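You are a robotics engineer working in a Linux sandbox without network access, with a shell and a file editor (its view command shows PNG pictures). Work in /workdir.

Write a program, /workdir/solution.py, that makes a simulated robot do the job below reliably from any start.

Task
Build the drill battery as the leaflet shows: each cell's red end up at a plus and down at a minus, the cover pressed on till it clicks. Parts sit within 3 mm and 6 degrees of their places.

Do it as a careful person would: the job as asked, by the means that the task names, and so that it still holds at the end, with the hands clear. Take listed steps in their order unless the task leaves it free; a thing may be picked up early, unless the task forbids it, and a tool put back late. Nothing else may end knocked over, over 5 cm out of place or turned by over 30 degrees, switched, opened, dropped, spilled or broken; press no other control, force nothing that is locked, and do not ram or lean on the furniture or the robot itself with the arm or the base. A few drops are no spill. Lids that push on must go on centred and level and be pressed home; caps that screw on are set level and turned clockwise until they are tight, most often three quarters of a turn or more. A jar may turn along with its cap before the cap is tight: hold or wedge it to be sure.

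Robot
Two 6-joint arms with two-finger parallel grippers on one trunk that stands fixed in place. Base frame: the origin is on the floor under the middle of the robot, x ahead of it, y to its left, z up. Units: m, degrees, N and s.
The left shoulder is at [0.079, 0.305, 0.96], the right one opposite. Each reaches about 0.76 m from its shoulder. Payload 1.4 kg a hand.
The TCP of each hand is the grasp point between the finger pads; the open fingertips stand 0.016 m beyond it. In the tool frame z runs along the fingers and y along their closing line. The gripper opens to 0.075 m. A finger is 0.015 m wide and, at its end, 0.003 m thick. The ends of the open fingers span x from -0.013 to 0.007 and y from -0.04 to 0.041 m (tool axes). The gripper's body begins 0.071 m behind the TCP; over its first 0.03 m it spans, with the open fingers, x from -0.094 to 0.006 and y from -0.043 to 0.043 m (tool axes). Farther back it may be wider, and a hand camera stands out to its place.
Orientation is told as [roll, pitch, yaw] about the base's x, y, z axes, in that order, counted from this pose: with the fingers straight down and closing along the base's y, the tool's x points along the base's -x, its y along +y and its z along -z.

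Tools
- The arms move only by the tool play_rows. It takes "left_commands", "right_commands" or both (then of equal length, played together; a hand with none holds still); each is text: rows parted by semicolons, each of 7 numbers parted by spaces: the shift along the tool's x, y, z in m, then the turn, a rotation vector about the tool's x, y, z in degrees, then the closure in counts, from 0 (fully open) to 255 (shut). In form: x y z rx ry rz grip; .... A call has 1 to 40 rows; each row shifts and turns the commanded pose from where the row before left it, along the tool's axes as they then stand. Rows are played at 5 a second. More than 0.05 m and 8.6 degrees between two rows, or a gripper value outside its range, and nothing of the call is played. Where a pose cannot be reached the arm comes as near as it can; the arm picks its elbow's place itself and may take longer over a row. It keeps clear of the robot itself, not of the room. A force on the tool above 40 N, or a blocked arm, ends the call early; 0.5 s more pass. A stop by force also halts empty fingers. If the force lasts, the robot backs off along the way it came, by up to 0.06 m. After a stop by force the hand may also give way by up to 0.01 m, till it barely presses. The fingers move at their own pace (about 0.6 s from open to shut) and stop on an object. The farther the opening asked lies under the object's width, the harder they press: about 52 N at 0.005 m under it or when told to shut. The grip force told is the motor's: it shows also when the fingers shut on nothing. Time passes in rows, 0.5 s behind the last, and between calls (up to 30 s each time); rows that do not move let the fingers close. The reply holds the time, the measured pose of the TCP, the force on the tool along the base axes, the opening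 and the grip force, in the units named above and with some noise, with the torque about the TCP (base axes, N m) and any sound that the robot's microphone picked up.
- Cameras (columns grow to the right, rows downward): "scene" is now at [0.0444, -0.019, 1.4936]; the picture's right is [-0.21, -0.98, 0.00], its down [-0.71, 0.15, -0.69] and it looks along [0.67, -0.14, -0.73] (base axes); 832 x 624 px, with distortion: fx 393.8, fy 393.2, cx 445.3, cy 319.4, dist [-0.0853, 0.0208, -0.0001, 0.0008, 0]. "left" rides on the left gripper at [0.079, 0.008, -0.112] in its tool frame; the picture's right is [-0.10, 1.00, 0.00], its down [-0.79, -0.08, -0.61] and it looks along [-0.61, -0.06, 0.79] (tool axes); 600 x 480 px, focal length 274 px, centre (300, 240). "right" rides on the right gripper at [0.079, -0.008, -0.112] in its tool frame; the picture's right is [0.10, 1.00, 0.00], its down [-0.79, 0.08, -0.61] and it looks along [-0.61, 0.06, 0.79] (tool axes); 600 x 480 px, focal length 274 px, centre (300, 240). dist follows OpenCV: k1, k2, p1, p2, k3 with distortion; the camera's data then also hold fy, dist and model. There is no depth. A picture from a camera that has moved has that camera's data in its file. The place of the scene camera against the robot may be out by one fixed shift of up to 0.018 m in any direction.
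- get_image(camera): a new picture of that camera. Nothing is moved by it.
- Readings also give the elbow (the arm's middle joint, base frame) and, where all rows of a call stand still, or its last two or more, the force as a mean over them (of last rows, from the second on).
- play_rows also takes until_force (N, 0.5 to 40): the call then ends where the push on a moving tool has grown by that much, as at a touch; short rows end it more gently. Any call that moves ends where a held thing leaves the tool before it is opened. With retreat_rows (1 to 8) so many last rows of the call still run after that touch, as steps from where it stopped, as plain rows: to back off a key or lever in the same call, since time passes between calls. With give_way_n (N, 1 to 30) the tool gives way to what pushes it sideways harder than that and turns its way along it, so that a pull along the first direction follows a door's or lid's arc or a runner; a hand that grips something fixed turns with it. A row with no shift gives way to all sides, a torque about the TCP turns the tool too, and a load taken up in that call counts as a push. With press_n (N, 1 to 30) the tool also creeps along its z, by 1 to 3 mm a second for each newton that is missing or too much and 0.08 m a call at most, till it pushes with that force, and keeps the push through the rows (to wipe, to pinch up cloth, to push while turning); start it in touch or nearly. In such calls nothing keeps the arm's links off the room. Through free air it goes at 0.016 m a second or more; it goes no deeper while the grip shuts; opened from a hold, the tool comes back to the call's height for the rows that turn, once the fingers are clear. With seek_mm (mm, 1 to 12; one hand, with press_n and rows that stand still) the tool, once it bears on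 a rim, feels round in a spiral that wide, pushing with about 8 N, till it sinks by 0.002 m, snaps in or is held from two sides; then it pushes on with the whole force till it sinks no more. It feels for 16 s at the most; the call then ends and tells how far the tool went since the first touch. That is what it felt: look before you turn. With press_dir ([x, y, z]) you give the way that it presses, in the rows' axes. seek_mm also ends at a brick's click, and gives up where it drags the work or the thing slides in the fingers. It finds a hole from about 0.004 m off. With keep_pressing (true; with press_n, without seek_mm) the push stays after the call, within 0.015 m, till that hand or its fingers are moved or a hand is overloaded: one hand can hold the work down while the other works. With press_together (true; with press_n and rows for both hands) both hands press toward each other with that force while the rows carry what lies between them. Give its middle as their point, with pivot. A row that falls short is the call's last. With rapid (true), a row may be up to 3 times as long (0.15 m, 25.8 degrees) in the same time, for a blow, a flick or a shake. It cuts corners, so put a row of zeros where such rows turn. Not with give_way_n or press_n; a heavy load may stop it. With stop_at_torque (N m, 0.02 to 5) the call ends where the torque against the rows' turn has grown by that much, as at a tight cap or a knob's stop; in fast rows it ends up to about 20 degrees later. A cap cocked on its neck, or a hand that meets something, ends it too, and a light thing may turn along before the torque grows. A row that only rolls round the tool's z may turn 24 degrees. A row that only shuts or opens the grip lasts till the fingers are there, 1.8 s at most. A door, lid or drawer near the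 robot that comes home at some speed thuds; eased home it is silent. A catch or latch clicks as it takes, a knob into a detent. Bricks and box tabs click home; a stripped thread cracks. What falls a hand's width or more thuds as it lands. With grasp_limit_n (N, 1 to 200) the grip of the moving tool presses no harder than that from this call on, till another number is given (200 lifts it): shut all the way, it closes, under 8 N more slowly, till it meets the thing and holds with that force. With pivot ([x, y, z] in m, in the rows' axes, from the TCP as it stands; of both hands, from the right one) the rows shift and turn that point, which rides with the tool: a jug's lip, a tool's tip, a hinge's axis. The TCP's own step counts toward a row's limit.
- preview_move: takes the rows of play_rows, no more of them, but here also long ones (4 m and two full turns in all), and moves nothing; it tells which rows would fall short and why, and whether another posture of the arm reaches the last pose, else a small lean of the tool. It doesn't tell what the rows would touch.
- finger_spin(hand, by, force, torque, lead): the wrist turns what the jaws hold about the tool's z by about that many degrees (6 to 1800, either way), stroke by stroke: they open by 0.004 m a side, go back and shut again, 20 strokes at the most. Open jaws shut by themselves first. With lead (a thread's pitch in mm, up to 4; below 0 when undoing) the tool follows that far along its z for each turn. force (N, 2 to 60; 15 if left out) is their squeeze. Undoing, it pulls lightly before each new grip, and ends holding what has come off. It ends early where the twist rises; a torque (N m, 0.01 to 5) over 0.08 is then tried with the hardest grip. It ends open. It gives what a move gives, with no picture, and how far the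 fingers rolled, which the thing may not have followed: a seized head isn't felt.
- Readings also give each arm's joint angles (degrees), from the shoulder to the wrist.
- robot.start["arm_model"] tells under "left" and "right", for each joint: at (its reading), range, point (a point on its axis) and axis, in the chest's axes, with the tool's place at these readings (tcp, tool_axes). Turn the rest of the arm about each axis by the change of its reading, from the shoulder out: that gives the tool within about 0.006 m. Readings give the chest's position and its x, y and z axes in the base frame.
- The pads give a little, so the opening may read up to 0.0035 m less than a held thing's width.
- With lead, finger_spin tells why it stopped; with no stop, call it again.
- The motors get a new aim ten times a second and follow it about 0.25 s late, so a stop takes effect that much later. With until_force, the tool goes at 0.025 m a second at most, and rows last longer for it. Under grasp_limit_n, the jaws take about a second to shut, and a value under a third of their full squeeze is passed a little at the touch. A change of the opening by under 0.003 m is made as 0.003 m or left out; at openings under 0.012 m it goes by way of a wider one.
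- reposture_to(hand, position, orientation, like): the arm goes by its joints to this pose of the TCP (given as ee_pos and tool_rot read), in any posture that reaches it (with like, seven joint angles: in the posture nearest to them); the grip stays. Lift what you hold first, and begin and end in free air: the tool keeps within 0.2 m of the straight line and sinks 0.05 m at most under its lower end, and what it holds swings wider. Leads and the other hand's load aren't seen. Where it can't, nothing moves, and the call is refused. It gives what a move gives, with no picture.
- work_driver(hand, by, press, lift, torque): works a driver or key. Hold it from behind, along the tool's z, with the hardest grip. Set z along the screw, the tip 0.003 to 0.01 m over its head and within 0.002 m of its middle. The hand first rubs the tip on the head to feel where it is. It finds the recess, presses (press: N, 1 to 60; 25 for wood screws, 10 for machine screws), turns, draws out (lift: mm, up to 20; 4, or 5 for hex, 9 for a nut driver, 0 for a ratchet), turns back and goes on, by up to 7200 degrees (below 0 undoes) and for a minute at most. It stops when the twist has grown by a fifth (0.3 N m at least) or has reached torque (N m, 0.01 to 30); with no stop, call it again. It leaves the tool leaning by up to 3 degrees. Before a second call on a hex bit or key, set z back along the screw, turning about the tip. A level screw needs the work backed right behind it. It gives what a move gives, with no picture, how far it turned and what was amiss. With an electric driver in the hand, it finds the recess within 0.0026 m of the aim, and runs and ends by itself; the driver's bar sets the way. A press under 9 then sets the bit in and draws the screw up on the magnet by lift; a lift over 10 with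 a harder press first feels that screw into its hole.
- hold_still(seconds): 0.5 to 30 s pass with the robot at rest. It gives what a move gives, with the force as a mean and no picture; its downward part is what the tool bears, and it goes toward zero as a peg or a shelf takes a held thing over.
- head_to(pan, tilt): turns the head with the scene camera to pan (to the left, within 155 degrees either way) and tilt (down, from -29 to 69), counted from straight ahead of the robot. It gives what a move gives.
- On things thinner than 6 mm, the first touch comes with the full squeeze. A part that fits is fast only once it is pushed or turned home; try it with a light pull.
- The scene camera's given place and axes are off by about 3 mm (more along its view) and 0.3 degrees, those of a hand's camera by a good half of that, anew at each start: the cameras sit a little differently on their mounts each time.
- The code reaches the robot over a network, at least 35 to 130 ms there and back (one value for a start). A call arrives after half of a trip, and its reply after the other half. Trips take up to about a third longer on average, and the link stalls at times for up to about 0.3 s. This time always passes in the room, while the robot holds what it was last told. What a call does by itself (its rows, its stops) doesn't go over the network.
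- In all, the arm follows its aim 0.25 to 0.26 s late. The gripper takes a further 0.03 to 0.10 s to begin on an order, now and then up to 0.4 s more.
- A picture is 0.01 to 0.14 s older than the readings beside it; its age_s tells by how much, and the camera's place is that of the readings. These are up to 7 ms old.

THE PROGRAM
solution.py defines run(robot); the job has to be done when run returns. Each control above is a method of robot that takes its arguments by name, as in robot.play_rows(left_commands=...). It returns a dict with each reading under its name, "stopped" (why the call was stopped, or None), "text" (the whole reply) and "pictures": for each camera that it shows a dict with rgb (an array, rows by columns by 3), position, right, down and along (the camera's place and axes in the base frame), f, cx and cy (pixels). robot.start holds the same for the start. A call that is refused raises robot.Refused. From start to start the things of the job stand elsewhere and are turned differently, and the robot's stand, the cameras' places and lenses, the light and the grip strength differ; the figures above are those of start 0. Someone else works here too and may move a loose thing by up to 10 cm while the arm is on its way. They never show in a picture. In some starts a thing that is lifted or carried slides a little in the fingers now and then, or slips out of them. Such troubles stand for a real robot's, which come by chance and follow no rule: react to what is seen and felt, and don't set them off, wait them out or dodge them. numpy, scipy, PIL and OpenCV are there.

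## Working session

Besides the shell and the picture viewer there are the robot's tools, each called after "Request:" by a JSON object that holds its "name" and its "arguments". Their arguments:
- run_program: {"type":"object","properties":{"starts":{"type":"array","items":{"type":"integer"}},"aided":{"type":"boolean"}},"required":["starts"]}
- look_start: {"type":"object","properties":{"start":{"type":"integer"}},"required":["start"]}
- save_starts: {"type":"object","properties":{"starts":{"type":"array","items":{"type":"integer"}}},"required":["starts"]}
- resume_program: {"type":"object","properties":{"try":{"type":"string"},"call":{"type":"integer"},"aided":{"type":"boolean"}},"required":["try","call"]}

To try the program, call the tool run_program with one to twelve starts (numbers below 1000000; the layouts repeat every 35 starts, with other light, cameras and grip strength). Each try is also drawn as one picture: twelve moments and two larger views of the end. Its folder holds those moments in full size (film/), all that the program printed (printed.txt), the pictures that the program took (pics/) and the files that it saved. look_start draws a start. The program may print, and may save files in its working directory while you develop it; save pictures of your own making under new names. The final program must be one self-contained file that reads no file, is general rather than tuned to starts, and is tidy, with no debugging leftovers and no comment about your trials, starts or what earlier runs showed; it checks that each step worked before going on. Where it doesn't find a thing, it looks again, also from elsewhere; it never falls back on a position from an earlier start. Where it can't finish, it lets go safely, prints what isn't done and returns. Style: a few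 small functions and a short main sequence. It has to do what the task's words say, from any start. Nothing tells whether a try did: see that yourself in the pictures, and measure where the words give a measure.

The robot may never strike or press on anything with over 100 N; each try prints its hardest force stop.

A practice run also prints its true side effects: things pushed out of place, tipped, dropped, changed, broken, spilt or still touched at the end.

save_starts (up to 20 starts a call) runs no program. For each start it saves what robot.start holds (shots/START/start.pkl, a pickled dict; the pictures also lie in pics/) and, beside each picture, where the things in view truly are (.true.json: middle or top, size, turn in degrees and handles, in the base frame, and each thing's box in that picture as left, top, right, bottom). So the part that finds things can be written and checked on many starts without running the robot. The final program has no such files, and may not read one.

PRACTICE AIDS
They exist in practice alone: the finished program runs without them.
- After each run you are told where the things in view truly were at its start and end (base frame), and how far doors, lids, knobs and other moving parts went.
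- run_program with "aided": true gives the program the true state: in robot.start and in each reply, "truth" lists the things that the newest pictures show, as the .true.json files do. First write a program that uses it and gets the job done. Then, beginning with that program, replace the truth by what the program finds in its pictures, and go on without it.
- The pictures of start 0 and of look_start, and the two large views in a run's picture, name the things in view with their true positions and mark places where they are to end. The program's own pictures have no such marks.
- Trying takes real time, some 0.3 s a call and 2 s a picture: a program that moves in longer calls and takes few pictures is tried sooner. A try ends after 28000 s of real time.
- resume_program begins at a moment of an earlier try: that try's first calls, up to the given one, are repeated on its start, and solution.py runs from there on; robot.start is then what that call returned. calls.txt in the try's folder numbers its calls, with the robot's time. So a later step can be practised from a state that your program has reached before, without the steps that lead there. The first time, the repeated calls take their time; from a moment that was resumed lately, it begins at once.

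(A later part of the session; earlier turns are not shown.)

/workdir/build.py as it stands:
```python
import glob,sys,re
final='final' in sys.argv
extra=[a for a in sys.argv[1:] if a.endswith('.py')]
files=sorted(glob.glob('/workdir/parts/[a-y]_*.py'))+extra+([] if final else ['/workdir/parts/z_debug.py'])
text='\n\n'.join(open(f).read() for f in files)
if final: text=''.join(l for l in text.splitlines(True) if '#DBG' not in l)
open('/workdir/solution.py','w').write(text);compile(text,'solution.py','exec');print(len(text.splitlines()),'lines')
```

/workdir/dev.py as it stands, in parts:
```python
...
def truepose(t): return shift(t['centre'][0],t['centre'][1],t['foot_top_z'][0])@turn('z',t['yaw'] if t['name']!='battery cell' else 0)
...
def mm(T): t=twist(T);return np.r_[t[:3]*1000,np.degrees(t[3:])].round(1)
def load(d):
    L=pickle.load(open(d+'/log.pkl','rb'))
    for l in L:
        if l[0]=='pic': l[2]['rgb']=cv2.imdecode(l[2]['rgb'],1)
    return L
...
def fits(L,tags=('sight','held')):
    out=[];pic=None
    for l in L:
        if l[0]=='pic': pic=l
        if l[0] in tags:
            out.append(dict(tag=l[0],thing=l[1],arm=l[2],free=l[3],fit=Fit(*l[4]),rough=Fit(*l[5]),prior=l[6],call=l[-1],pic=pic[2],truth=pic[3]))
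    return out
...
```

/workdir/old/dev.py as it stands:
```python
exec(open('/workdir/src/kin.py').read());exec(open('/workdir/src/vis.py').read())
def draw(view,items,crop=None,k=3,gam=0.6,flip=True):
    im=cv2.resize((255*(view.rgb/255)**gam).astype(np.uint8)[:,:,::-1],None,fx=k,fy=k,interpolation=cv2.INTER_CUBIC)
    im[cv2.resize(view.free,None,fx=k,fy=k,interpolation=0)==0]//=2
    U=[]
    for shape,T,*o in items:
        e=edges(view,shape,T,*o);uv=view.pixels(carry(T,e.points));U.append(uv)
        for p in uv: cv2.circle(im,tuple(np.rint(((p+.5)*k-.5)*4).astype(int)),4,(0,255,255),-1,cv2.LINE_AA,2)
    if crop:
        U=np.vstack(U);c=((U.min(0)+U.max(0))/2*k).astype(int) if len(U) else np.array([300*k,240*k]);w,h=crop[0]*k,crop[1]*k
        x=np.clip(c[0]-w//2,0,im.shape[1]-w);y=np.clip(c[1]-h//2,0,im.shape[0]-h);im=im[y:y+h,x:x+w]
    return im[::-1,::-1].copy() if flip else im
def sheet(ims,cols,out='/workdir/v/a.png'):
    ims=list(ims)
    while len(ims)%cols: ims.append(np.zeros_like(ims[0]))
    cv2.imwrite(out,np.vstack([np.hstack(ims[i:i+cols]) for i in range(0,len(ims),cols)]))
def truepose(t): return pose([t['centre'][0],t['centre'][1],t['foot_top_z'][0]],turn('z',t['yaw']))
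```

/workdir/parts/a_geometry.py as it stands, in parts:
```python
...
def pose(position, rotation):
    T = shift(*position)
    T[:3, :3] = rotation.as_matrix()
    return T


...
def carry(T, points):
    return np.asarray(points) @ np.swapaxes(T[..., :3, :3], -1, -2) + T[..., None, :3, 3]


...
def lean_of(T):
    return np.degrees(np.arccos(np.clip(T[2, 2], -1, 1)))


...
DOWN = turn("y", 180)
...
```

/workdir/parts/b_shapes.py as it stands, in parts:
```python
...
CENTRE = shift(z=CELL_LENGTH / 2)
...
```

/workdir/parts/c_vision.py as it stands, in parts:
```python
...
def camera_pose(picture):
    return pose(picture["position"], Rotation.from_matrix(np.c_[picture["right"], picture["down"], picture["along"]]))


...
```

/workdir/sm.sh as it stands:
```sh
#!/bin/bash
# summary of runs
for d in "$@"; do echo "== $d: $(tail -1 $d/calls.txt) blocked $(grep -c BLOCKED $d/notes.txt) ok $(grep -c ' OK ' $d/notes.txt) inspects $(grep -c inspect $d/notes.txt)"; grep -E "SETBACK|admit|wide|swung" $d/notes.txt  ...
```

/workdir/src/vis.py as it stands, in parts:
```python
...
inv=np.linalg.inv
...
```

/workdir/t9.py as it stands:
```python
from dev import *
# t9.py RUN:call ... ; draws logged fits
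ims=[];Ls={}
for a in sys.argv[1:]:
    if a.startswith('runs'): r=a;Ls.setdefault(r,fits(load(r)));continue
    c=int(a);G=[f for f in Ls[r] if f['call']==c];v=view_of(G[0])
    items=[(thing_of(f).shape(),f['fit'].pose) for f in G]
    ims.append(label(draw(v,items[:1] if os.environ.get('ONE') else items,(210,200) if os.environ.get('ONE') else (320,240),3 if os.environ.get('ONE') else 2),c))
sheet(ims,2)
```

View /workdir/runs/018_start3/film.png

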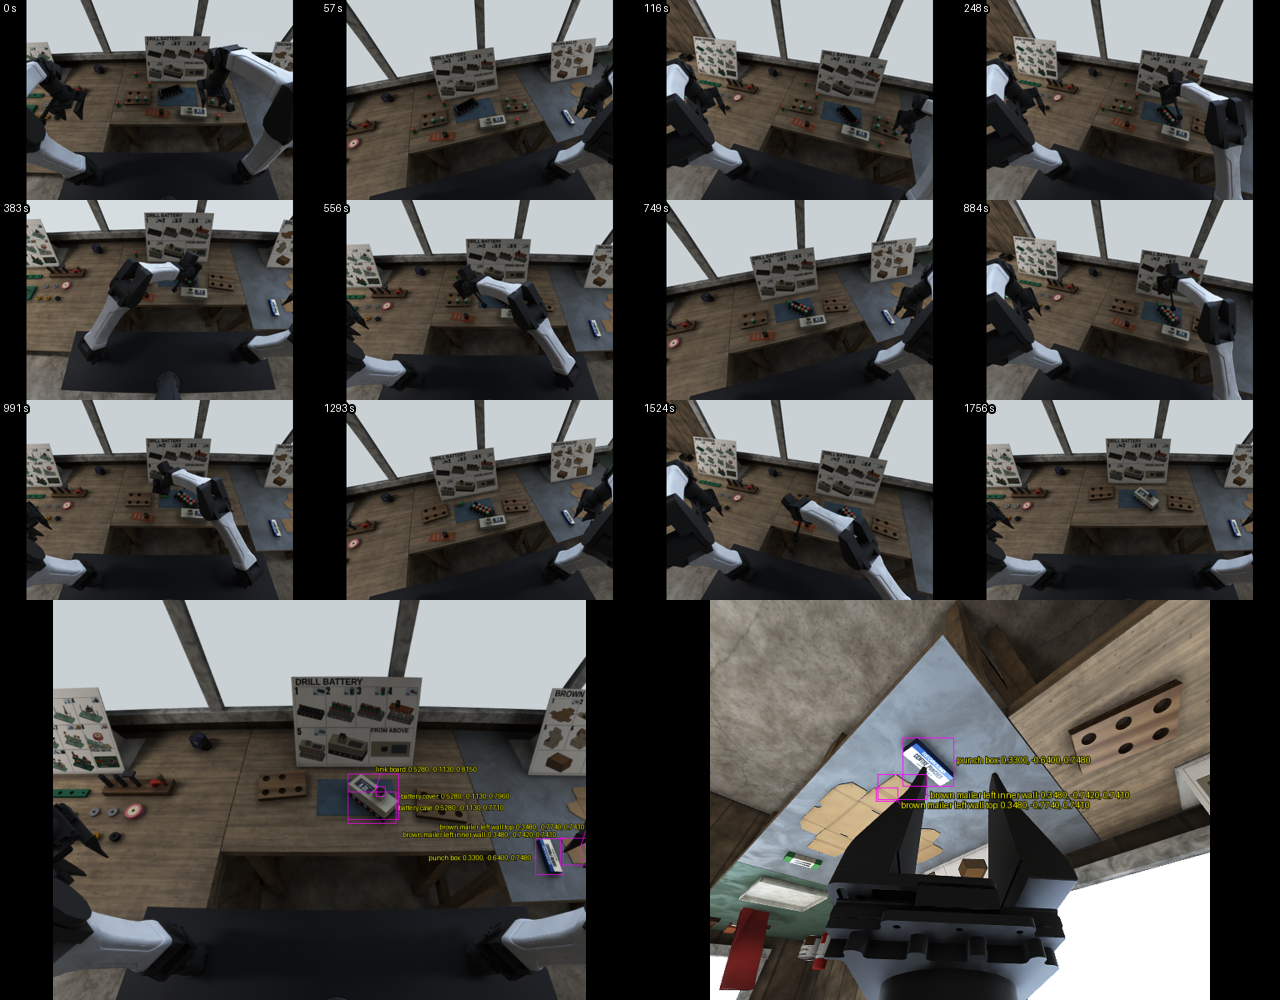

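```bash
cd /workdir && awk -F'[][ ]' '$2>=170 && $2<=300' runs/018_start3/notes.txt | grep -v -E "rough|held" | cut -c1-170 | head -130
```

```text
[170 291] travel left arch 0 gap 0.066 [-50.  -5. 103.  72.  90.   0.]
[173 300] chart case 0.76 [547.  -98.6 743.    0.    0.   46.6]
[173 300] chart link board 0.87 [422.7 162.2 740.    0.    0.   80.1]
[173 300] chart cover 0.76 [ 429.6 -150.1  740.    -0.    -0.   -93.8]
[173 300] survey 0 [('case', [547.0, -99.0]), (' board', [423.0, 162.0]), ('cover', [430.0, -150.0]), ('eaflet', [697.0, -58.0]), ('mat', [566.0, -60.0]), ('end up', [750
[173 300] == take cell with its red end up right cost 2.0 0.022 tilt 40 [635.8 -25.  742.    0.    0.   30. ] [ 521.6 -143.5  762.8    0.     0.   -13.4]
[173 300] travel right arch 0 gap 0.045 [25. 61. 49. 30. 87. -0.]
[175 316] free 0.76 against 0.09, lean 87
[175 316] sight end up 0.76 [-28.6   5.4   8.4  59.2  68.3  49.9]
[175 316] == take cell with its red end up left cost 2.5 0.022 tilt 45 [490.1 322.7 742.    0.    0.    0. ] [ 521.6 -143.5  762.8    0.     0.   -28.4]
[175 316] travel right arch 0 gap 0.062 [-50.  -5. 103.  72.  90.   0.]
[176 326] travel left arch 0 gap 0.044 [ -5.  15. 129. -11.  84.  -4.]
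[178 331] sight end up 0.67 [-6.1 -2.6 -7.8  0.   0.   0. ]
[180 333] sight end up 0.61 [-1.  -0.9  0.1  0.1 -0.  -0. ]
[181 334] reach [ 2.1  0.7  1.2 -0.3  0.4 -0. ]
[181 334] grasp [ 2.1  0.7  1.2 -0.3  0.4 -0. ]
[182 336] width 0.0209
[184 338] travel left arch 0 gap 0.018 [44. 58. 53. 23. 89.  0.]
[186 344] sight case 0.46 [-5.2 -4.2  3.3 -1.3  0.1 -1.6]
[188 347] sight case 0.53 [-0.6  0.7  1.   0.  -0.1  0. ]
[188 347] aim [-3.3 -0.1 -7.8 -0.3  0.9 -0.1]
[191 350] sight case 0.53 [ 2.1 -0.2  0.3  0.  -0.   0.1]
[191 350] aim [-1.7 -1.8 -2.8 -1.   0.3  0.5]
[192 353] dip [-2.2 -2.  43.9 -0.9 -0.1  0.6]
[193 354] edge 0.043 OK [-3.1 -2.2 34.  -0.9  0.1  0.6] [2.0, -1.0, 3.2]
[194 354] sight case 0.51 [-0.3  0.2 -0.4 -0.  -0.1  0.1]
[194 354] aim [-3.4 -1.8  3.7 -1.1  0.5  0.5]
[198 359] sight case 0.50 [ 0.8 -0.2  0.5 -0.  -0.1  0.2]
[198 359] aim [-0.7 -1.1 -0.5 -0.7 -0.2 -0. ]
[200 361] sight case 0.51 [-0.1  0.2 -0.4 -0.  -0.   0.1]
[200 361] aim [-0.9 -0.2 -0.5 -0.2 -0.1 -0.7]
[201 363] dip [-2.2 -0.5 24.3 -0.1  0.  -0.7]
[202 365] edge 0.0258 BLOCKED [-2.2 -0.5 23.8 -0.1  0.  -0.7] [-2.9, 2.4, 5.5]
[204 366] sight case 0.51 [-2.1 -0.4 -0.2 -0.  -0.1 -0.1]
[204 366] aim [-0.1  1.2 -1.5 -0.1  0.3  0.3]
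[206 368] sight case 0.51 [ 0.3  0.4 -0.7 -0.  -0.   0. ]
[206 368] aim [ 0.3 -0.4 -0.5 -1.1  0.3  1.2]
[207 371] dip [-1.5 -0.6 25.6 -1.   0.4  1.2]
[208 372] edge 0.0258 BLOCKED [-1.8  0.4 24.6 -1.   0.4  1.3] [-7.7, 7.3, 6.1]
[210 373] sight case 0.52 [-0.5 -0.7  1.1 -0.   0.   0.2]
[210 373] aim [-3.7  0.2 -5.3 -0.   0.7 -0. ]
[214 378] swung 0.50 against 0.44
[214 378] sight case 0.50 [ 3.5 -0.   0.1 -0.   0.   0.4]
[214 378] aim [-4.8 -3.9 -3.5 -0.2  2.5 -2.3]
[217 381] swung 0.61 against 0.50
[217 381] sight case 0.51 [-0.4  0.6 -1.2 -0.  -0.  -0.1]
[217 381] aim [-2.1  0.3 -1.9 -0.   5.7 -0.4]
[220 385] dip [-1.2 -0.8 24.9 -0.3 -0.  -0.2]
[221 386] edge 0.0258 BLOCKED [ 1.1 -1.5 24.1 -0.2 -0.7 -0.1] [-5.2, 5.0, 4.6]
[223 388] sight case 0.52 [-2.4 -0.7  0.9 -0.  -0.  -0.3]
[223 388] aim [ 1.7  5.  -2.7  0.   0.1  0.4]
[230 395] sight case 0.52 [-0.5  0.4  0.1  0.  -0.  -0.1]
[230 395] aim [ 0.2  0.9 -0.1  0.2  0.5 -2.5]
[231 397] dip [-1.9  1.3 23.6  0.1  0.7 -2.6]
[232 398] edge 0.0258 BLOCKED [ 1.3  0.9 23.3  0.1 -0.2 -2.5] [-1.5, 0.6, 4.9]
[234 400] sight case 0.50 [-0.3 -0.2  0.4 -0.   0.  -0. ]
[234 400] aim [-0.5  1.2 -6.2 -0.   0.3 -0. ]
[241 407] sight case 0.50 [ 3.2  0.2 -0.1  0.   0.   0.3]
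[241 407] aim [-1.6 -3.5 -1.5 -0.   0.4 -2.8]
[244 410] sight case 0.50 [-0.3  0.5 -0.9  0.   0.   0.1]
[244 410] aim [-1.1  0.3 -0.9  0.1  0.4 -1.2]
[245 412] dip [-2.3 -0.6 24.4  0.1  0.3 -1.2]
[246 414] edge 0.0258 BLOCKED [ 0.9 -0.8 24.   0.1 -0.4 -1.2] [-5.6, 5.3, 5.2]
[248 415] sight case 0.50 [ 0.5 -0.2  0.9 -0.  -0.   0. ]
[248 415] aim [ 2.2  0.3 -6.1 -0.  -0.1 -0.1]
[252 419] sight case 0.51 [-0.9 -0.4  0.  -0.  -0.  -0. ]
[252 419] aim [-1.7  0.8 -4.1  0.   0.6 -0.2]
[255 422] sight case 0.50 [ 0.8  0.4 -1.  -0.  -0.   0.2]
[255 422] aim [-1.5 -0.7 -3.6 -0.9  0.7  0.6]
[256 425] dip [-3.6 -1.8 24.4 -0.9  0.4  0.4]
[257 426] edge 0.0258 BLOCKED [-0.5 -1.7 24.2 -0.9 -0.3  0.4] [-3.5, 3.0, 4.5]
[259 427] swung 0.50 against 0.43
[259 427] sight case 0.52 [-1.5 -0.5  0.7  0.   0.  -0.1]
[259 427] aim [ 8.2  2.2  5.8  0.  -6.   0.5]
[263 431] sight case 0.50 [ 1.   0.2  0.1  0.   0.  -0.2]
[263 431] aim [ 0.3 -0.6  1.3 -0.2 -0.2 -0.4]
[264 434] dip [ 0.7 -1.2 25.  -0.2 -0.  -0.4]
[265 435] edge 0.0258 BLOCKED [ 4.7 -0.8 25.1 -0.2 -0.9 -0.4] [1.0, -0.3, 4.3]
[267 436] swung 0.56 against 0.47
[267 436] sight case 0.51 [ 0.1 -0.4  0.1 -0.  -0.   0.1]
[267 436] aim [-1.  -1.7 -5.  -0.   3.2 -0.4]
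[273 443] sight case 0.52 [-1.2  0.2 -0.2 -0.   0.   0. ]
[273 443] aim [-1.   0.5 -2.7 -0.1  0.9  0.8]
[274 445] dip [-0.8  0.8 24.5 -0.2  0.7  0.7]
[275 447] edge 0.0258 BLOCKED [ 3.2  0.8 24.  -0.2 -0.2  0.7] [-0.6, 0.4, 4.4]
[277 448] sight case 0.50 [-1.6 -0.1  0.2 -0.   0.  -0.1]
[277 448] aim [ 2.5  0.8 -5.3 -0.1 -0.2  0.1]
[282 453] sight case 0.51 [ 1.7 -0.2 -0.8  0.   0.   0.1]
[282 453] aim [-0.7 -1.8 -2.3  0.2  0.5 -2. ]
[285 456] sight case 0.51 [ 0.7  0.1 -0.3 -0.  -0.   0.1]
[285 456] aim [-0.8  0.  -2.3 -0.3  0.6  0.3]
[286 458] dip [-0.9 -1.2 25.5 -0.3  0.3  0.3]
[287 460] edge 0.0258 BLOCKED [ 2.6 -2.2 25.1 -0.3 -0.5  0.3] [-1.5, 1.9, 4.7]
[287 460] SETBACK the cell with its red end up does not go in
[288 462] travel left arch 0 gap 0.024 [-50.  -5. 103.  72.  90.   0.]
[292 472] chart case 0.77 [545.9 -99.1 743.    0.    0.   46.6]
[292 472] chart link board 0.87 [421.5 161.3 740.    0.    0.   80.1]
[292 472] chart cover 0.75 [ 430.2 -149.3  740.    -0.    -0.   -93.7]
[292 472] survey 0 [('case', [546.0, -99.0]), (' board', [422.0, 161.0]), ('cover', [430.0, -149.0]), ('eaflet', [695.0, -58.0]), ('mat', [565.0, -60.0]), ('end up', [748
[292 472] travel left arch 0 gap 0.037 [ 33.  32. 106.  -8.  90.   1.]
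[296 490] set down [-1.  -0.1 -1.5 -0.1  0.6  0. ]
[298 492] == take cell with its red end up right cost 1.4 0.022 tilt 25 [508.   21.8 741.5   0.3   0.6  29.9] [ 520.6 -144.   762.8    0.     0.   -28.4]
[298 492] travel left arch 0 gap 0.023 [-50.  -5. 103.  72.  90.   0.]
[299 499] travel right arch 0 gap 0.046 [36. 52. 60. 43. 92.  9.]
```

```bash
cd /workdir && python t9.py runs/018_start3 186 200 230 263 && awk -F'[][ ]' '$2>=61 && $2<=172' runs/018_start3/notes.txt | grep -E "==|edge|SETB|sight case|inspect" | cut -c1-170 | head -70
```

```text
[61 138] sight case 0.77 [-1.6  0.5 -0.8  0.   0.1  0.1]
[61 138] inspect d down [0.87 0.11 0.48]
[61 138] == take cell with its red end up right cost 0.4 0.022 tilt 15 [ 396.1 -297.1  742.    -0.     0.     0. ] [ 518.4 -108.   762.6    0.3    0.4   45.5]
[71 155] sight case 0.75 [ 1.4  2.1  0.5 -0.2 -0.   0.1]
[73 157] sight case 0.74 [ 0.   0.7  0.2  0.  -0.  -0.1]
[75 159] sight case 0.74 [-0.4 -1.5  0.9 -0.  -0.1 -0. ]
[77 163] edge 0.043 OK [-0.3 -0.6 33.7  0.4 -0.  -5.8] [0.2, 0.4, 3.5]
[78 163] sight case 0.73 [-0.2  0.  -1.1 -0.   0.   0.1]
[81 166] sight case 0.76 [ 0.1 -0.9  0.7 -0.  -0.1 -0.2]
[83 169] edge 0.0258 OK [-0.7  1.2 13.8  0.6  0.5  2.3] [2.2, 0.6, 2.3]
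[86 172] sight case 0.74 [-0.1  0.2  0.  -0.2  0.1  0.1]
[86 172] inspect end up [0.81 0.29 0.37]
[86 172] == take cell with its red end down right cost 0.5 0.022 tilt 20 [ 504.4 -279.9  742.    -0.     0.     0. ] [536.  -89.  763.4  -0.1   0.1  45.3]
[96 186] sight case 0.71 [ 0.4  1.3 -0.4  0.4 -0.   0.1]
[98 188] sight case 0.73 [-0.7 -0.2  0.3  0.  -0.  -0.1]
[100 192] edge 0.043 OK [-1.1 -0.6 33.1 -0.1  0.5  0. ] [1.3, 1.1, 2.4]
[101 192] sight case 0.70 [ 0.4 -0.7  0.1  0.   0.  -0.2]
[105 196] sight case 0.71 [ 0.2 -0.2  0.4  0.  -0.1  0.2]
[107 200] edge 0.0258 OK [-1.7 -0.6 15.9 -0.8  0.4  6.3] [0.9, 0.4, 2.9]
[110 202] sight case 0.72 [-0.7 -1.  -0.4 -0.2 -0.   0. ]
[110 202] inspect d down [0.91 0.35 0.48]
[110 202] == take cell with its red end up right cost 0.6 0.022 tilt 25 [ 555.4 -343.8  742.    -0.     0.     0. ] [553.9 -72.2 763.3   0.1  -0.   45.3]
[121 218] sight case 0.75 [ 1.   1.9 -0.3  0.3  0.1 -0. ]
[123 220] sight case 0.73 [-0.1  0.3 -0.   0.   0.   0. ]
[125 223] edge 0.043 OK [-4.2 -2.7 32.8 -0.1  0.6  0.1] [1.7, 0.8, 3.6]
[126 223] sight case 0.73 [-0.7 -1.5  0.   0.  -0.  -0.1]
[128 225] sight case 0.73 [ 0.4 -0.2  0.7  0.   0.  -0. ]
[130 229] edge 0.0258 OK [-2.4  0.9 15.9  0.5  0.8 -1.4] [1.9, 0.3, 3.2]
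[133 231] sight case 0.71 [-0.1 -0.2 -0.2 -0.5  0.1  0.1]
[133 231] inspect end up [0.79 0.33 0.27]
[133 231] == take cell with its red end down right cost 0.9 0.022 tilt 30 [ 564.1 -288.1  742.    -0.     0.     0. ] [571.8 -53.8 763.3  -0.1   0.   30.3]
[143 246] sight case 0.63 [ 0.4  0.8 -0.1 -0.4 -0.4  0. ]
[145 248] sight case 0.61 [-0.3 -0.2  0.1  0.   0.1 -0.1]
[147 251] sight case 0.57 [ 0.3 -0.3  1.   0.  -0.  -0.3]
[149 254] edge 0.043 OK [-2.2  0.8 32.3 -0.3 -0.6  0. ] [0.6, -0.5, 2.8]
[150 254] sight case 0.59 [-0.3  0.7 -1.3  0.   0.1  0.3]
[153 258] sight case 0.56 [ 0.4  0.1  1.1 -0.   0.1 -0.1]
[155 262] edge 0.0258 OK [-1.5  0.3 16.3 -0.3 -0.5 -0.2] [1.3, 0.9, 2.9]
[158 264] sight case 0.60 [-0.3 -0.8 -0.3  0.  -0.1  0.2]
[158 264] inspect d down [0.85 0.64 0.57]
[158 264] == take cell with its red end up left cost 1.8 0.022 tilt 40 [646.3 129.2 742.   -0.   -0.  -15. ] [ 517.9 -142.3  763.3    0.1   -0.4  -30.1]
[169 290] SETBACK the left arm stopped in row 10 (left hand): the held thing left the tool; the commanded pose is now the measured one
```

View /workdir/v/a.png

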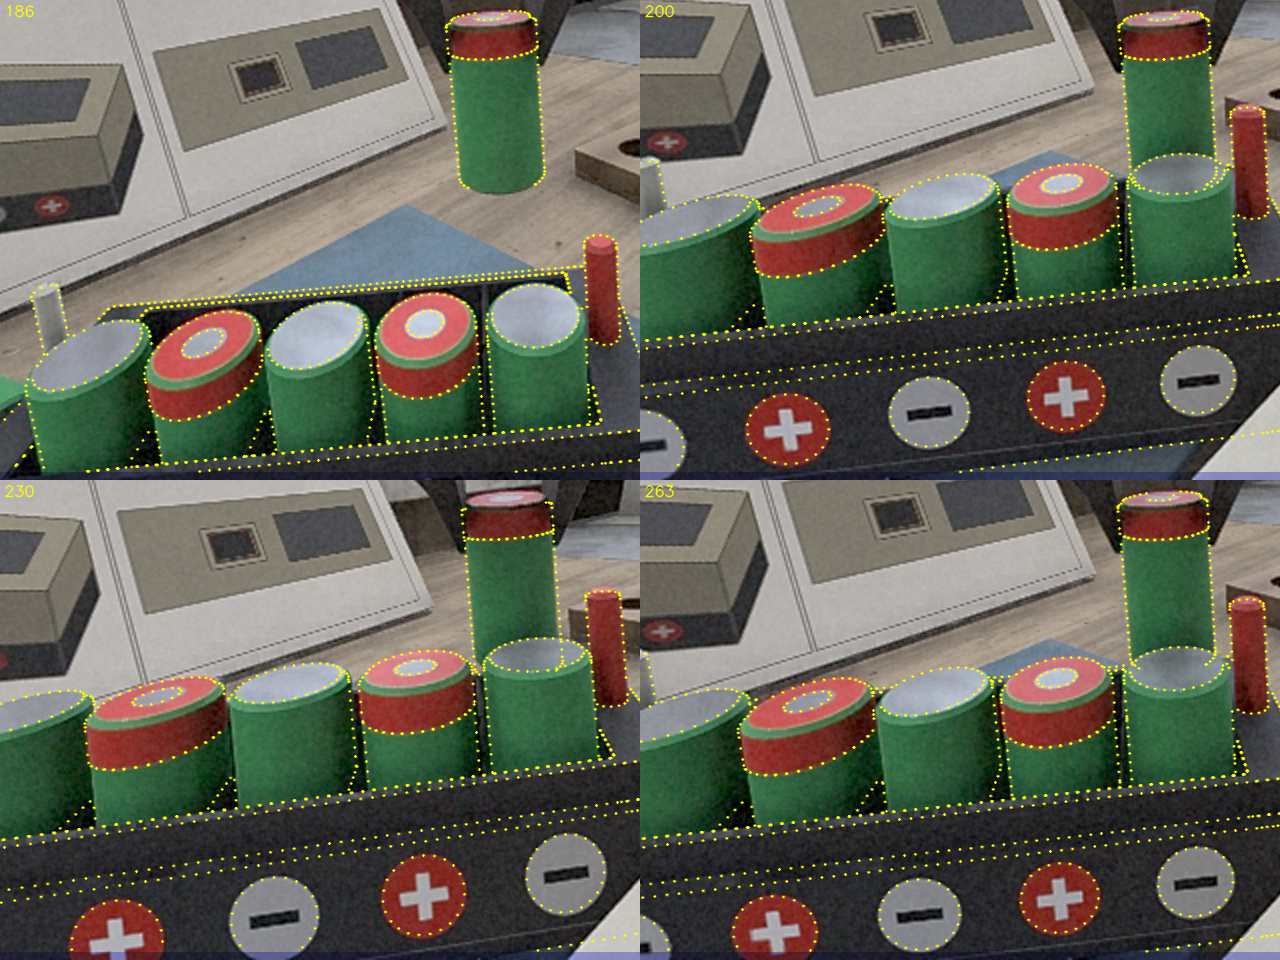

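```bash
cd /workdir && cat > t40.py <<'E'
from dev import *
# truth of held cell against case, vs estimate, at each aim
r=sys.argv[1];a,b=map(int,sys.argv[2:4])
L=load(r);F=fits(L)
for f in F:
    if f['tag']=='held' and a<=f['call']<=b and f['truth']:
        g=[g for g in F if g['call']==f['call'] and g['tag']=='sight']
        if not g: continue
        rel=inv(g[0]['fit'].pose)@f['fit'].pose
        case=[t for t in f['truth'] if t['name']=='battery case']
        if not case: continue
        C=truepose(case[0]);cells=[t for t in f['truth'] if t['name']=='battery cell']
        est=(rel@CENTRE)[:3,3]
        P=carry(inv(C),[t['centre'] for t in cells]);k=norm(P-est,axis=1).argmin()
        cam=inv(g[0]['fit'].pose)[:3,3]
        print(f['call'],'est',(est*1000).round(1),'true-est',((P[k]-est)*1000).round(1),'lean est %.1f'%lean_of(rel),'true',cells[k]['tilt'],'foot est',(rel[:2,3]*1000).round(1),'cam',(cam*1000).round(), case[0]['centre'],case[0]['yaw'])
E
python t40.py runs/018_start3 180 290
```

```text
186 est [-44.9 -11.1  90.3] true-est [ 0.4 -2.3 -0.3] lean est 1.4 true 1 foot est [-44.9 -10.6] cam [-44. 124. 138.] [0.536, -0.104, 0.771] 45.0
188 est [-50.   -9.5  65.6] true-est [ 0.5 -1.8  0.4] lean est 0.5 true 0 foot est [-50.1  -9.3] cam [-44. 127. 111.] [0.536, -0.104, 0.771] 45.0
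191 est [-51.4 -10.9  70.6] true-est [ 0.5 -1.9 -0.6] lean est 1.0 true 1 foot est [-51.8 -10.9] cam [-47. 126. 114.] [0.536, -0.104, 0.771] 45.0
194 est [-51.4  -9.5  60. ] true-est [ 0.5 -1.8 -0. ] lean est 1.1 true 1 foot est [-51.8  -9.5] cam [-46. 127. 104.] [0.536, -0.104, 0.771] 45.0
198 est [-50.9 -12.   55.8] true-est [-0.  -2.1 -0.8] lean est 0.9 true 1 foot est [-51.1 -12.3] cam [-45. 125.  98.] [0.536, -0.104, 0.771] 45.0
200 est [-50.1 -11.8  55.8] true-est [-0.1 -3.  -0.8] lean est 0.6 true 1 foot est [-50.2 -12.1] cam [-43. 125.  99.] [0.536, -0.104, 0.771] 45.0
204 est [-48.6 -11.8  54.8] true-est [-0.1 -3.  -0.8] lean est 0.2 true 1 foot est [-48.7 -11.9] cam [-44. 125.  98.] [0.536, -0.104, 0.771] 45.0
206 est [-49.9 -12.3  55.8] true-est [-0.3 -2.6 -0.8] lean est 1.1 true 1 foot est [-50.3 -12.3] cam [-47. 124. 100.] [0.536, -0.104, 0.771] 45.0
210 est [-49.9 -10.4  51. ] true-est [-0.3 -3.1 -1. ] lean est 0.3 true 0 foot est [-49.9 -10.3] cam [-44. 126.  96.] [0.536, -0.104, 0.771] 45.0
214 est [-53.9  -9.9  52.7] true-est [ 0.2 -5.6 -0.7] lean est 2.1 true 1 foot est [-54.   -9.1] cam [-43. 124.  96.] [0.536, -0.104, 0.771] 45.0
217 est [-49.8 -13.8  54.3] true-est [-0.4 -5.3  0.7] lean est 5.2 true 1 foot est [-49.8 -11.9] cam [-43. 121.  97.] [0.536, -0.104, 0.771] 45.0
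223 est [-44.  -14.1  53.6] true-est [ 0.1 -5.7  0.4] lean est 0.4 true 7 foot est [-44.  -14.3] cam [-39. 124.  83.] [0.536, -0.104, 0.771] 45.0
230 est [-48.2 -12.8  56.2] true-est [ 0.1 -5.6  0.8] lean est 0.2 true 7 foot est [-48.1 -12.8] cam [-37. 125.  87.] [0.536, -0.104, 0.771] 45.0
234 est [-49.7 -12.   50.1] true-est [ 0.2 -5.   0.9] lean est 0.2 true 7 foot est [-49.7 -12. ] cam [-44. 126.  80.] [0.536, -0.104, 0.771] 45.0
241 est [-54.3 -10.9  54.7] true-est [-0.1 -5.4  0.3] lean est 0.1 true 7 foot est [-54.3 -10.9] cam [-42. 127.  85.] [0.536, -0.104, 0.771] 45.0
244 est [-50.6 -11.4  55.4] true-est [-0.3 -5.6  0.6] lean est 0.1 true 7 foot est [-50.5 -11.4] cam [-42. 127.  86.] [0.536, -0.104, 0.771] 45.0
248 est [-49.6 -13.1  50.2] true-est [ 0.1 -5.3  0.8] lean est 0.6 true 7 foot est [-49.6 -13.3] cam [-44. 125.  80.] [0.536, -0.104, 0.771] 45.0
252 est [-49.1  -9.4  52.2] true-est [ 0.3 -5.4  0.8] lean est 0.2 true 6 foot est [-49.1  -9.3] cam [-43. 129.  84.] [0.536, -0.104, 0.771] 45.0
255 est [-50.2  -9.6  52.7] true-est [ 0.  -5.2  0.3] lean est 0.9 true 6 foot est [-50.6  -9.6] cam [-46. 128.  84.] [0.536, -0.104, 0.771] 45.0
259 est [-48.  -20.7  62. ] true-est [ 0.6 -2.6  0. ] lean est 6.5 true 7 foot est [-47.9 -23.2] cam [-44. 121.  90.] [0.536, -0.104, 0.771] 45.0
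263 est [-50.7 -15.1  57.6] true-est [ 0.5 -2.6 -0.6] lean est 0.7 true 2 foot est [-50.8 -15.3] cam [-44. 122. 100.] [0.536, -0.104, 0.771] 45.0
267 est [-50.2 -13.7  51.3] true-est [-0.1 -4.  -0.3] lean est 2.7 true 2 foot est [-50.2 -12.7] cam [-44. 122.  94.] [0.536, -0.104, 0.771] 45.0
273 est [-47.9 -12.8  53.6] true-est [-0.2 -4.1  0.4] lean est 0.5 true 4 foot est [-48.  -12.7] cam [-44. 125.  91.] [0.536, -0.104, 0.771] 45.0
277 est [-50.6 -15.7  51. ] true-est [ 0.4 -4.8 -0. ] lean est 0.7 true 5 foot est [-50.7 -16. ] cam [-45. 123.  86.] [0.536, -0.104, 0.771] 45.0
282 est [-53.4 -12.7  54. ] true-est [-0.4 -4.2  0. ] lean est 0.2 true 4 foot est [-53.3 -12.7] cam [-43. 125.  91.] [0.536, -0.104, 0.771] 45.0
285 est [-51.4 -12.7  54. ] true-est [ 0.5 -4.3  0. ] lean est 0.4 true 4 foot est [-51.5 -12.7] cam [-46. 125.  91.] [0.536, -0.104, 0.771] 45.0
```

```bash
cd /workdir && ls; grep -l "seek_mm" -r --include=*.py . | head; ls runs | head -30 | tr '\n' ' '; grep -l seek runs/*/calls.txt | head; cat NOTES* 2>/dev/null | head -50
```

```text
build.py
cal.py
cal2.py
cal3.py
cal4.py
cal5.py
cal6.py
dev.py
kin0.py
mlog.py
mont.py
old
parts
pics
runs
shots
sm.sh
solution.py
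src
start0
stats.py
t1.py
t10.py
t11.py
t12.py
t13.py
t14.py
t15.py
t16.py
t17.py
t18.py
t19.py
t2.py
t20.py
t21.py
t22.py
t23.py
t24.py
t25.py
t26.py
t27.py
t28.py
t29.py
t3.py
t30.py
t31.py
t32.py
t33.py
t34.py
t35.py
t36.py
t37.py
t38.py
t4.py
t40.py
t5.py
t6.py
t7.py
t8.py
t9.py
truths.py
v
x_cam.py
x_pulse.py
x_survey.py
002_start1 003_start0 004_start0 005_start18 006_start0 006_start3 006_start7 007_start18 008_start0 008_start1 008_start2 008_start3 008_start4 008_start5 008_start6 008_start7 008_start8 008_start9 009_start11 009_start13 009_start14 009_start15 009_start17 009_start18 009_start19 010_start8 011_start8 012_start3 012_start8 013_start8 
```

```bash
cd /workdir && N=0 ./sm.sh runs/014_* runs/016_* runs/017_* runs/018_* 2>/dev/null | cut -c1-170
```

```text
== runs/014_start18: 177 289.5 s get_image blocked 0 ok 0 inspects 7
    self.sight(arm, arm.look(), thing)
    ~~~~~~~~~~^^^^^^^^^^^^^^^^^^^^^^^^
  File "solution.py", line 807, in sight
    raise Setback("the %s is not where it was" % thing.kind.name)
<run_path>.Setback: the cell with its red end up is not where it was
== runs/014_start2: 168 247.9 s get_image blocked 1 ok 0 inspects 4
  File "solution.py", line 836, in take_aim
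    found = self.in_hand(arm, view)
  File "solution.py", line 829, in in_hand
    raise Setback("the %s is not seen in the hand" % thing.kind.name)
<run_path>.Setback: the cell with its red end down is not seen in the hand
== runs/014_start5: 318 443.3 s play_rows blocked 1 ok 0 inspects 11
    self.press_home(arm)
    ~~~~~~~~~~~~~~~^^^^^
  File "solution.py", line 951, in press_home
    raise Setback("the cover does not click")
<run_path>.Setback: the cover does not click
== runs/014_start8: 249 397.8 s get_image blocked 0 ok 0 inspects 9
  File "solution.py", line 836, in take_aim
    found = self.in_hand(arm, view)
  File "solution.py", line 829, in in_hand
    raise Setback("the %s is not seen in the hand" % thing.kind.name)
<run_path>.Setback: the cell with its red end up is not seen in the hand
== runs/016_start0: 516 616.0 s play_rows blocked 17 ok 0 inspects 12
== runs/016_start1: 520 669.6 s play_rows blocked 19 ok 0 inspects 12
== runs/016_start10: 647 1063.9 s get_image blocked 21 ok 0 inspects 8
    self.sight(arm, arm.look(), thing, span=40)
    ~~~~~~~~~~^^^^^^^^^^^^^^^^^^^^^^^^^^^^^^^^^
  File "solution.py", line 840, in sight
    raise Setback("the %s is not where it was" % thing.kind.name)
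<run_path>.Setback: the cell with its red end down is not where it was
== runs/016_start11: 604 733.0 s play_rows blocked 20 ok 0 inspects 12
== runs/016_start13: 349 507.4 s play_rows blocked 5 ok 0 inspects 12
== runs/016_start17: 469 726.0 s play_rows blocked 40 ok 0 inspects 3
    self.lower(arm, seat)
    ~~~~~~~~~~^^^^^^^^^^^
  File "solution.py", line 979, in lower
    raise Setback("the %s does not go in" % arm.load.kind.name)
<run_path>.Setback: the cell with its red end down does not go in
== runs/016_start18: 632 901.4 s play_rows blocked 29 ok 0 inspects 12
== runs/016_start3: 145 290.0 s get_image blocked 0 ok 0 inspects 3
    self.sight(arm, arm.look(), thing, span=40)
    ~~~~~~~~~~^^^^^^^^^^^^^^^^^^^^^^^^^^^^^^^^^
  File "solution.py", line 840, in sight
    raise Setback("the %s is not where it was" % thing.kind.name)
<run_path>.Setback: the cell with its red end up is not where it was
== runs/016_start4: 385 577.9 s play_rows blocked 5 ok 0 inspects 12
== runs/016_start6: 353 486.5 s play_rows blocked 0 ok 0 inspects 12
== runs/016_start7: 372 507.3 s play_rows blocked 12 ok 0 inspects 12
== runs/016_start9: 1095 1270.2 s play_rows blocked 44 ok 0 inspects 12
== runs/017_start10: 6 18.8 s get_image blocked 0 ok 0 inspects 0
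    ~~~~~~~~~^^^^^^^
  File "solution.py", line 474, in read
    turned = Rotation.from_euler("xyz", reply[self.side + "_tool_rot"], degrees=True)
                                        ~~~~~^^^^^^^^^^^^^^^^^^^^^^^^^
KeyError: 'left_tool_rot'
== runs/017_start17: 6 20.8 s get_image blocked 0 ok 0 inspects 0
    ~~~~~~~~~^^^^^^^
  File "solution.py", line 474, in read
    turned = Rotation.from_euler("xyz", reply[self.side + "_tool_rot"], degrees=True)
                                        ~~~~~^^^^^^^^^^^^^^^^^^^^^^^^^
KeyError: 'left_tool_rot'
== runs/017_start18: 6 20.1 s get_image blocked 0 ok 0 inspects 0
    ~~~~~~~~~^^^^^^^
  File "solution.py", line 474, in read
    turned = Rotation.from_euler("xyz", reply[self.side + "_tool_rot"], degrees=True)
                                        ~~~~~^^^^^^^^^^^^^^^^^^^^^^^^^
KeyError: 'left_tool_rot'
== runs/017_start3: 6 21.7 s get_image blocked 0 ok 0 inspects 0
    ~~~~~~~~~^^^^^^^
  File "solution.py", line 474, in read
    turned = Rotation.from_euler("xyz", reply[self.side + "_tool_rot"], degrees=True)
                                        ~~~~~^^^^^^^^^^^^^^^^^^^^^^^^^
KeyError: 'left_tool_rot'
== runs/018_start17: 443 707.8 s play_rows blocked 5 ok 24 inspects 12
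== runs/018_start3: 864 1755.8 s play_rows blocked 12 ok 28 inspects 12
```

```bash
cd /workdir && sed -n 198,204p runs/018_start3/calls.txt && cat > x_seek.py <<'E'
def run(robot):
    def show(tag, r):
        t = robot.get_image(camera="left")["truth"]
        print(tag, r["left_ee_pos"], r["left_tool_rot"], r["left_contact_force"], r["stopped"], [l for l in r["text"].split("\n") if not l.startswith(("left_", "right_", "chest", "head"))])
        print("   ", [(x["name"][-4:], x["centre"], x["yaw"], x["tilt"]) for x in t if x["name"] == "battery case" or (x["name"] == "battery cell" and abs(x["centre"][0] - 0.51) < 0.015 and abs(x["centre"][1] + 0.148) < 0.015)])
    r = robot.hold_still(seconds=0.5)
    show("start", r)
    R = Rotation.from_euler("xyz", r["left_tool_rot"], degrees=True).as_matrix() @ DOWN[:3, :3]
    r = robot.play_rows(left_commands="0 0 0 0 0 0 255;0 0 0 0 0 0 255", press_n=8, seek_mm=4, press_dir=list(-R[2]))
    show("seek", r)
E
python build.py x_seek.py
```

```text
198 358.8 s get_image
199 360.9 s play_rows
200 361.0 s get_image
201 363.3 s play_rows
202 364.8 s play_rows
203 365.9 s play_rows
204 366.0 s get_image
1403 lines
```

Request:
{"name": "resume_program", "arguments": {"try": "018_start3", "call": 202, "aided": true}}

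```text
start 3: the program ran to its end; ended at 371 s after 4 calls; force stops 0; side effects: bp cell0 is still touched; bp case is still touched; picture: runs/019_start3/film.png
truly, at the start (base frame, m): battery case middle [0.584, -0.016, 0.771], turned 111.0 degrees; battery cell middle [0.483, 0.317, 0.761], turned 49.0 degrees; battery cell middle [0.514, 0.195, 0.765], turned 91.0 degrees; battery cell middle [0.515, 0.14, 0.765], turned 91.0 degrees; battery cell middle [0.742, 0.233, 0.761], turned -146.0 degrees; battery cell middle [0.642, 0.124, 0.761], turned -64.0 degrees; battery cell middle [0.494, -0.282, 0.765], turned 81.0 degrees; battery cell middle [0.388, -0.301, 0.761], turned 80.0 degrees; battery cell middle [0.477, -0.391, 0.765], turned 81.0 degrees; battery cell middle [0.545, -0.346, 0.765], turned 81.0 degrees; link board middle [0.427, 0.064, 0.765], turned 80.0 degrees; battery cover middle [0.42, -0.153, 0.77], turned -95.0 degrees; cell block middle [0.515, -0.341, 0.748], turned -99.0 degrees; small grindstone middle [0.49, 0.675, 0.748], turned -90.0 degrees; hand crank middle [0.59, 0.611, 0.79], turned 90.0 degrees; cell block middle [0.544, 0.196, 0.748], turned -89.0 degrees
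truly, at the end (base frame, m): battery case middle [0.537, -0.106, 0.771], turned 46.0 degrees; battery cell middle [0.512, -0.151, 0.779], turned 6.0 degrees; battery cell middle [0.514, 0.195, 0.765], turned 91.0 degrees; battery cell middle [0.742, 0.233, 0.761], turned -146.0 degrees; battery cell middle [0.528, -0.098, 0.768], turned 133.0 degrees; battery cell middle [0.511, -0.115, 0.768], turned 127.0 degrees; battery cell middle [0.493, -0.133, 0.768], turned 158.0 degrees; battery cell middle [0.563, -0.061, 0.768], turned 110.0 degrees; battery cell middle [0.546, -0.079, 0.768], turned 125.0 degrees; link board middle [0.413, 0.156, 0.765], turned 79.0 degrees; battery cover middle [0.42, -0.153, 0.77], turned -95.0 degrees; cell block middle [0.515, -0.341, 0.748], turned -99.0 degrees; leaflet middle [0.784, -0.065, 0.873], turned -90.0 degrees; punch box middle [0.33, -0.64, 0.748], turned -4.0 degrees; cell block middle [0.544, 0.196, 0.748], turned -89.0 degrees; brown mailer left inner wall middle [0.348, -0.742, 0.741], turned to -0.0 degrees (shut 90.0, open 0.0)
truly, parts that move: brown mailer left front ear turns from 90 (shut) to 0 (open) degrees: -0 at the start, -0 to -0 on the way, -0 at the end; brown mailer left inner wall turns from 90 (shut) to 0 (open) degrees: -0 at the start, -0 to -0 on the way, -0 at the end
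start [0.5066, -0.1482, 0.8204] [-1.7, -46.2, -45.8] [-2.9, 1.9, 6.1] None ['clock: 365.8']
    [('case', [0.536, -0.104, 0.771], 45.0, 0), ('cell', [0.51, -0.148, 0.793], 5.0, 0)]
seek [0.5082, -0.151, 0.8071] [-1.8, -47.9, -45.8] [-0.4, 1.1, 2.7] stopped in row 2 (left hand): it sank and bears again, or is held from two sides; the commanded pose is now the measured one ['clock: 370.7', "left joints allow a turn about the tool's z of: [120.0, -120.0]", 'the left tool went since the first touch: [0.002, -0.002, -0.0144]', 'stopped in row 2 (left hand): it sank and bears again, or is held from two sides; the commanded pose is now the measured one']
    [('case', [0.537, -0.106, 0.771], 46.0, 0), ('cell', [0.512, -0.151, 0.779], 6.0, 0)]
```

```bash
cd /workdir && cat > t41.py <<'E'
from dev import *
# true pose of held cell in the (uncorrected) reading frame: jumps between pictures
for r in sys.argv[1:]:
    L=pickle.load(open(r+'/log.pkl','rb'));F=fits(L);prev=None
    blocked=[int(l.split()[0][1:]) for l in open(r+'/notes.txt') if 'BLOCKED' in l]
    for f in F:
        if f['tag']!='held': continue
        d=mm(inv(f['prior'])@f['fit'].pose)
        first=prev is None or f['call']-prev>0 and not np.allclose(prevpose,f['prior'],atol=1e-3)
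        if not first and (norm(d[:3])>1.8 or norm(d[3:])>1.8):
            T=f['truth'] or []
            cam=camera_pose(f['pic']);p=(cam@f['fit'].pose@CENTRE)[:3,3]
            t=min(T,key=lambda t:norm(np.array(t['centre'])-p)) if T else {}
            print(r[5:],f['call'],f['thing']['kind'][-6:],'%.2f'%f['fit'].score,d,'tilt',t.get('tilt'),'after block' if any(prev<=b<=f['call'] for b in blocked) else '')
        prev,prevpose=f['call'],f['fit'].pose
E
python t41.py runs/016_start{0,1,10,11,13,18,3,4,6,7,9} runs/018_* | grep -v "after block" | head -70
```

```text
016_start0 257 d down 0.37 [ 0.  -0.  -2.1 -0.  -0.1  0. ] tilt 180 
016_start0 263 d down 0.42 [ 0.  -0.  -2.1 -0.  -0.   0. ] tilt 180 
016_start0 271 d down 0.40 [ 0.  -0.  -3.4  0.  -0.  -0. ] tilt 179 
016_start0 287 d down 0.18 [-0.  0.  4.  0.  0. -0.] tilt 179 
016_start11 528  board 0.55 [-0.1  6.7 -2.8  7.9  0.   0.4] tilt 8 
016_start13 18 case 0.64 [-2.5  0.8 -2.   0.1  1.2  0.7] tilt 0 
016_start18 19 case 0.59 [ 0.6  0.5  2.5  0.4 -0.3  0.1] tilt 0 
016_start6 18 case 0.56 [-1.6 -0.7  2.3  0.2 -0.2  0. ] tilt 2 
018_start3 214 end up 0.50 [-3.1 -0.   0.1 -0.   2.3  0. ] tilt 1 
018_start3 217 end up 0.61 [-1.5  0.  -0.9 -0.1  4.   0. ] tilt 1 
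018_start3 375 d down 0.54 [ 2.5  0.4 -0.5  0.5 -2.8  0. ] tilt 178 
018_start3 480 d down 0.47 [ 11.9   0.1   4.2   0.  -19.6   0. ] tilt 161 
018_start3 789 cover 0.64 [ 0.4  0.7 -3.8  1.1 -0.3 -0. ] tilt 0 
018_start3 820 cover 0.68 [ 0.  -1.5 -3.5 -0.8  0.   0. ] tilt 1 
```

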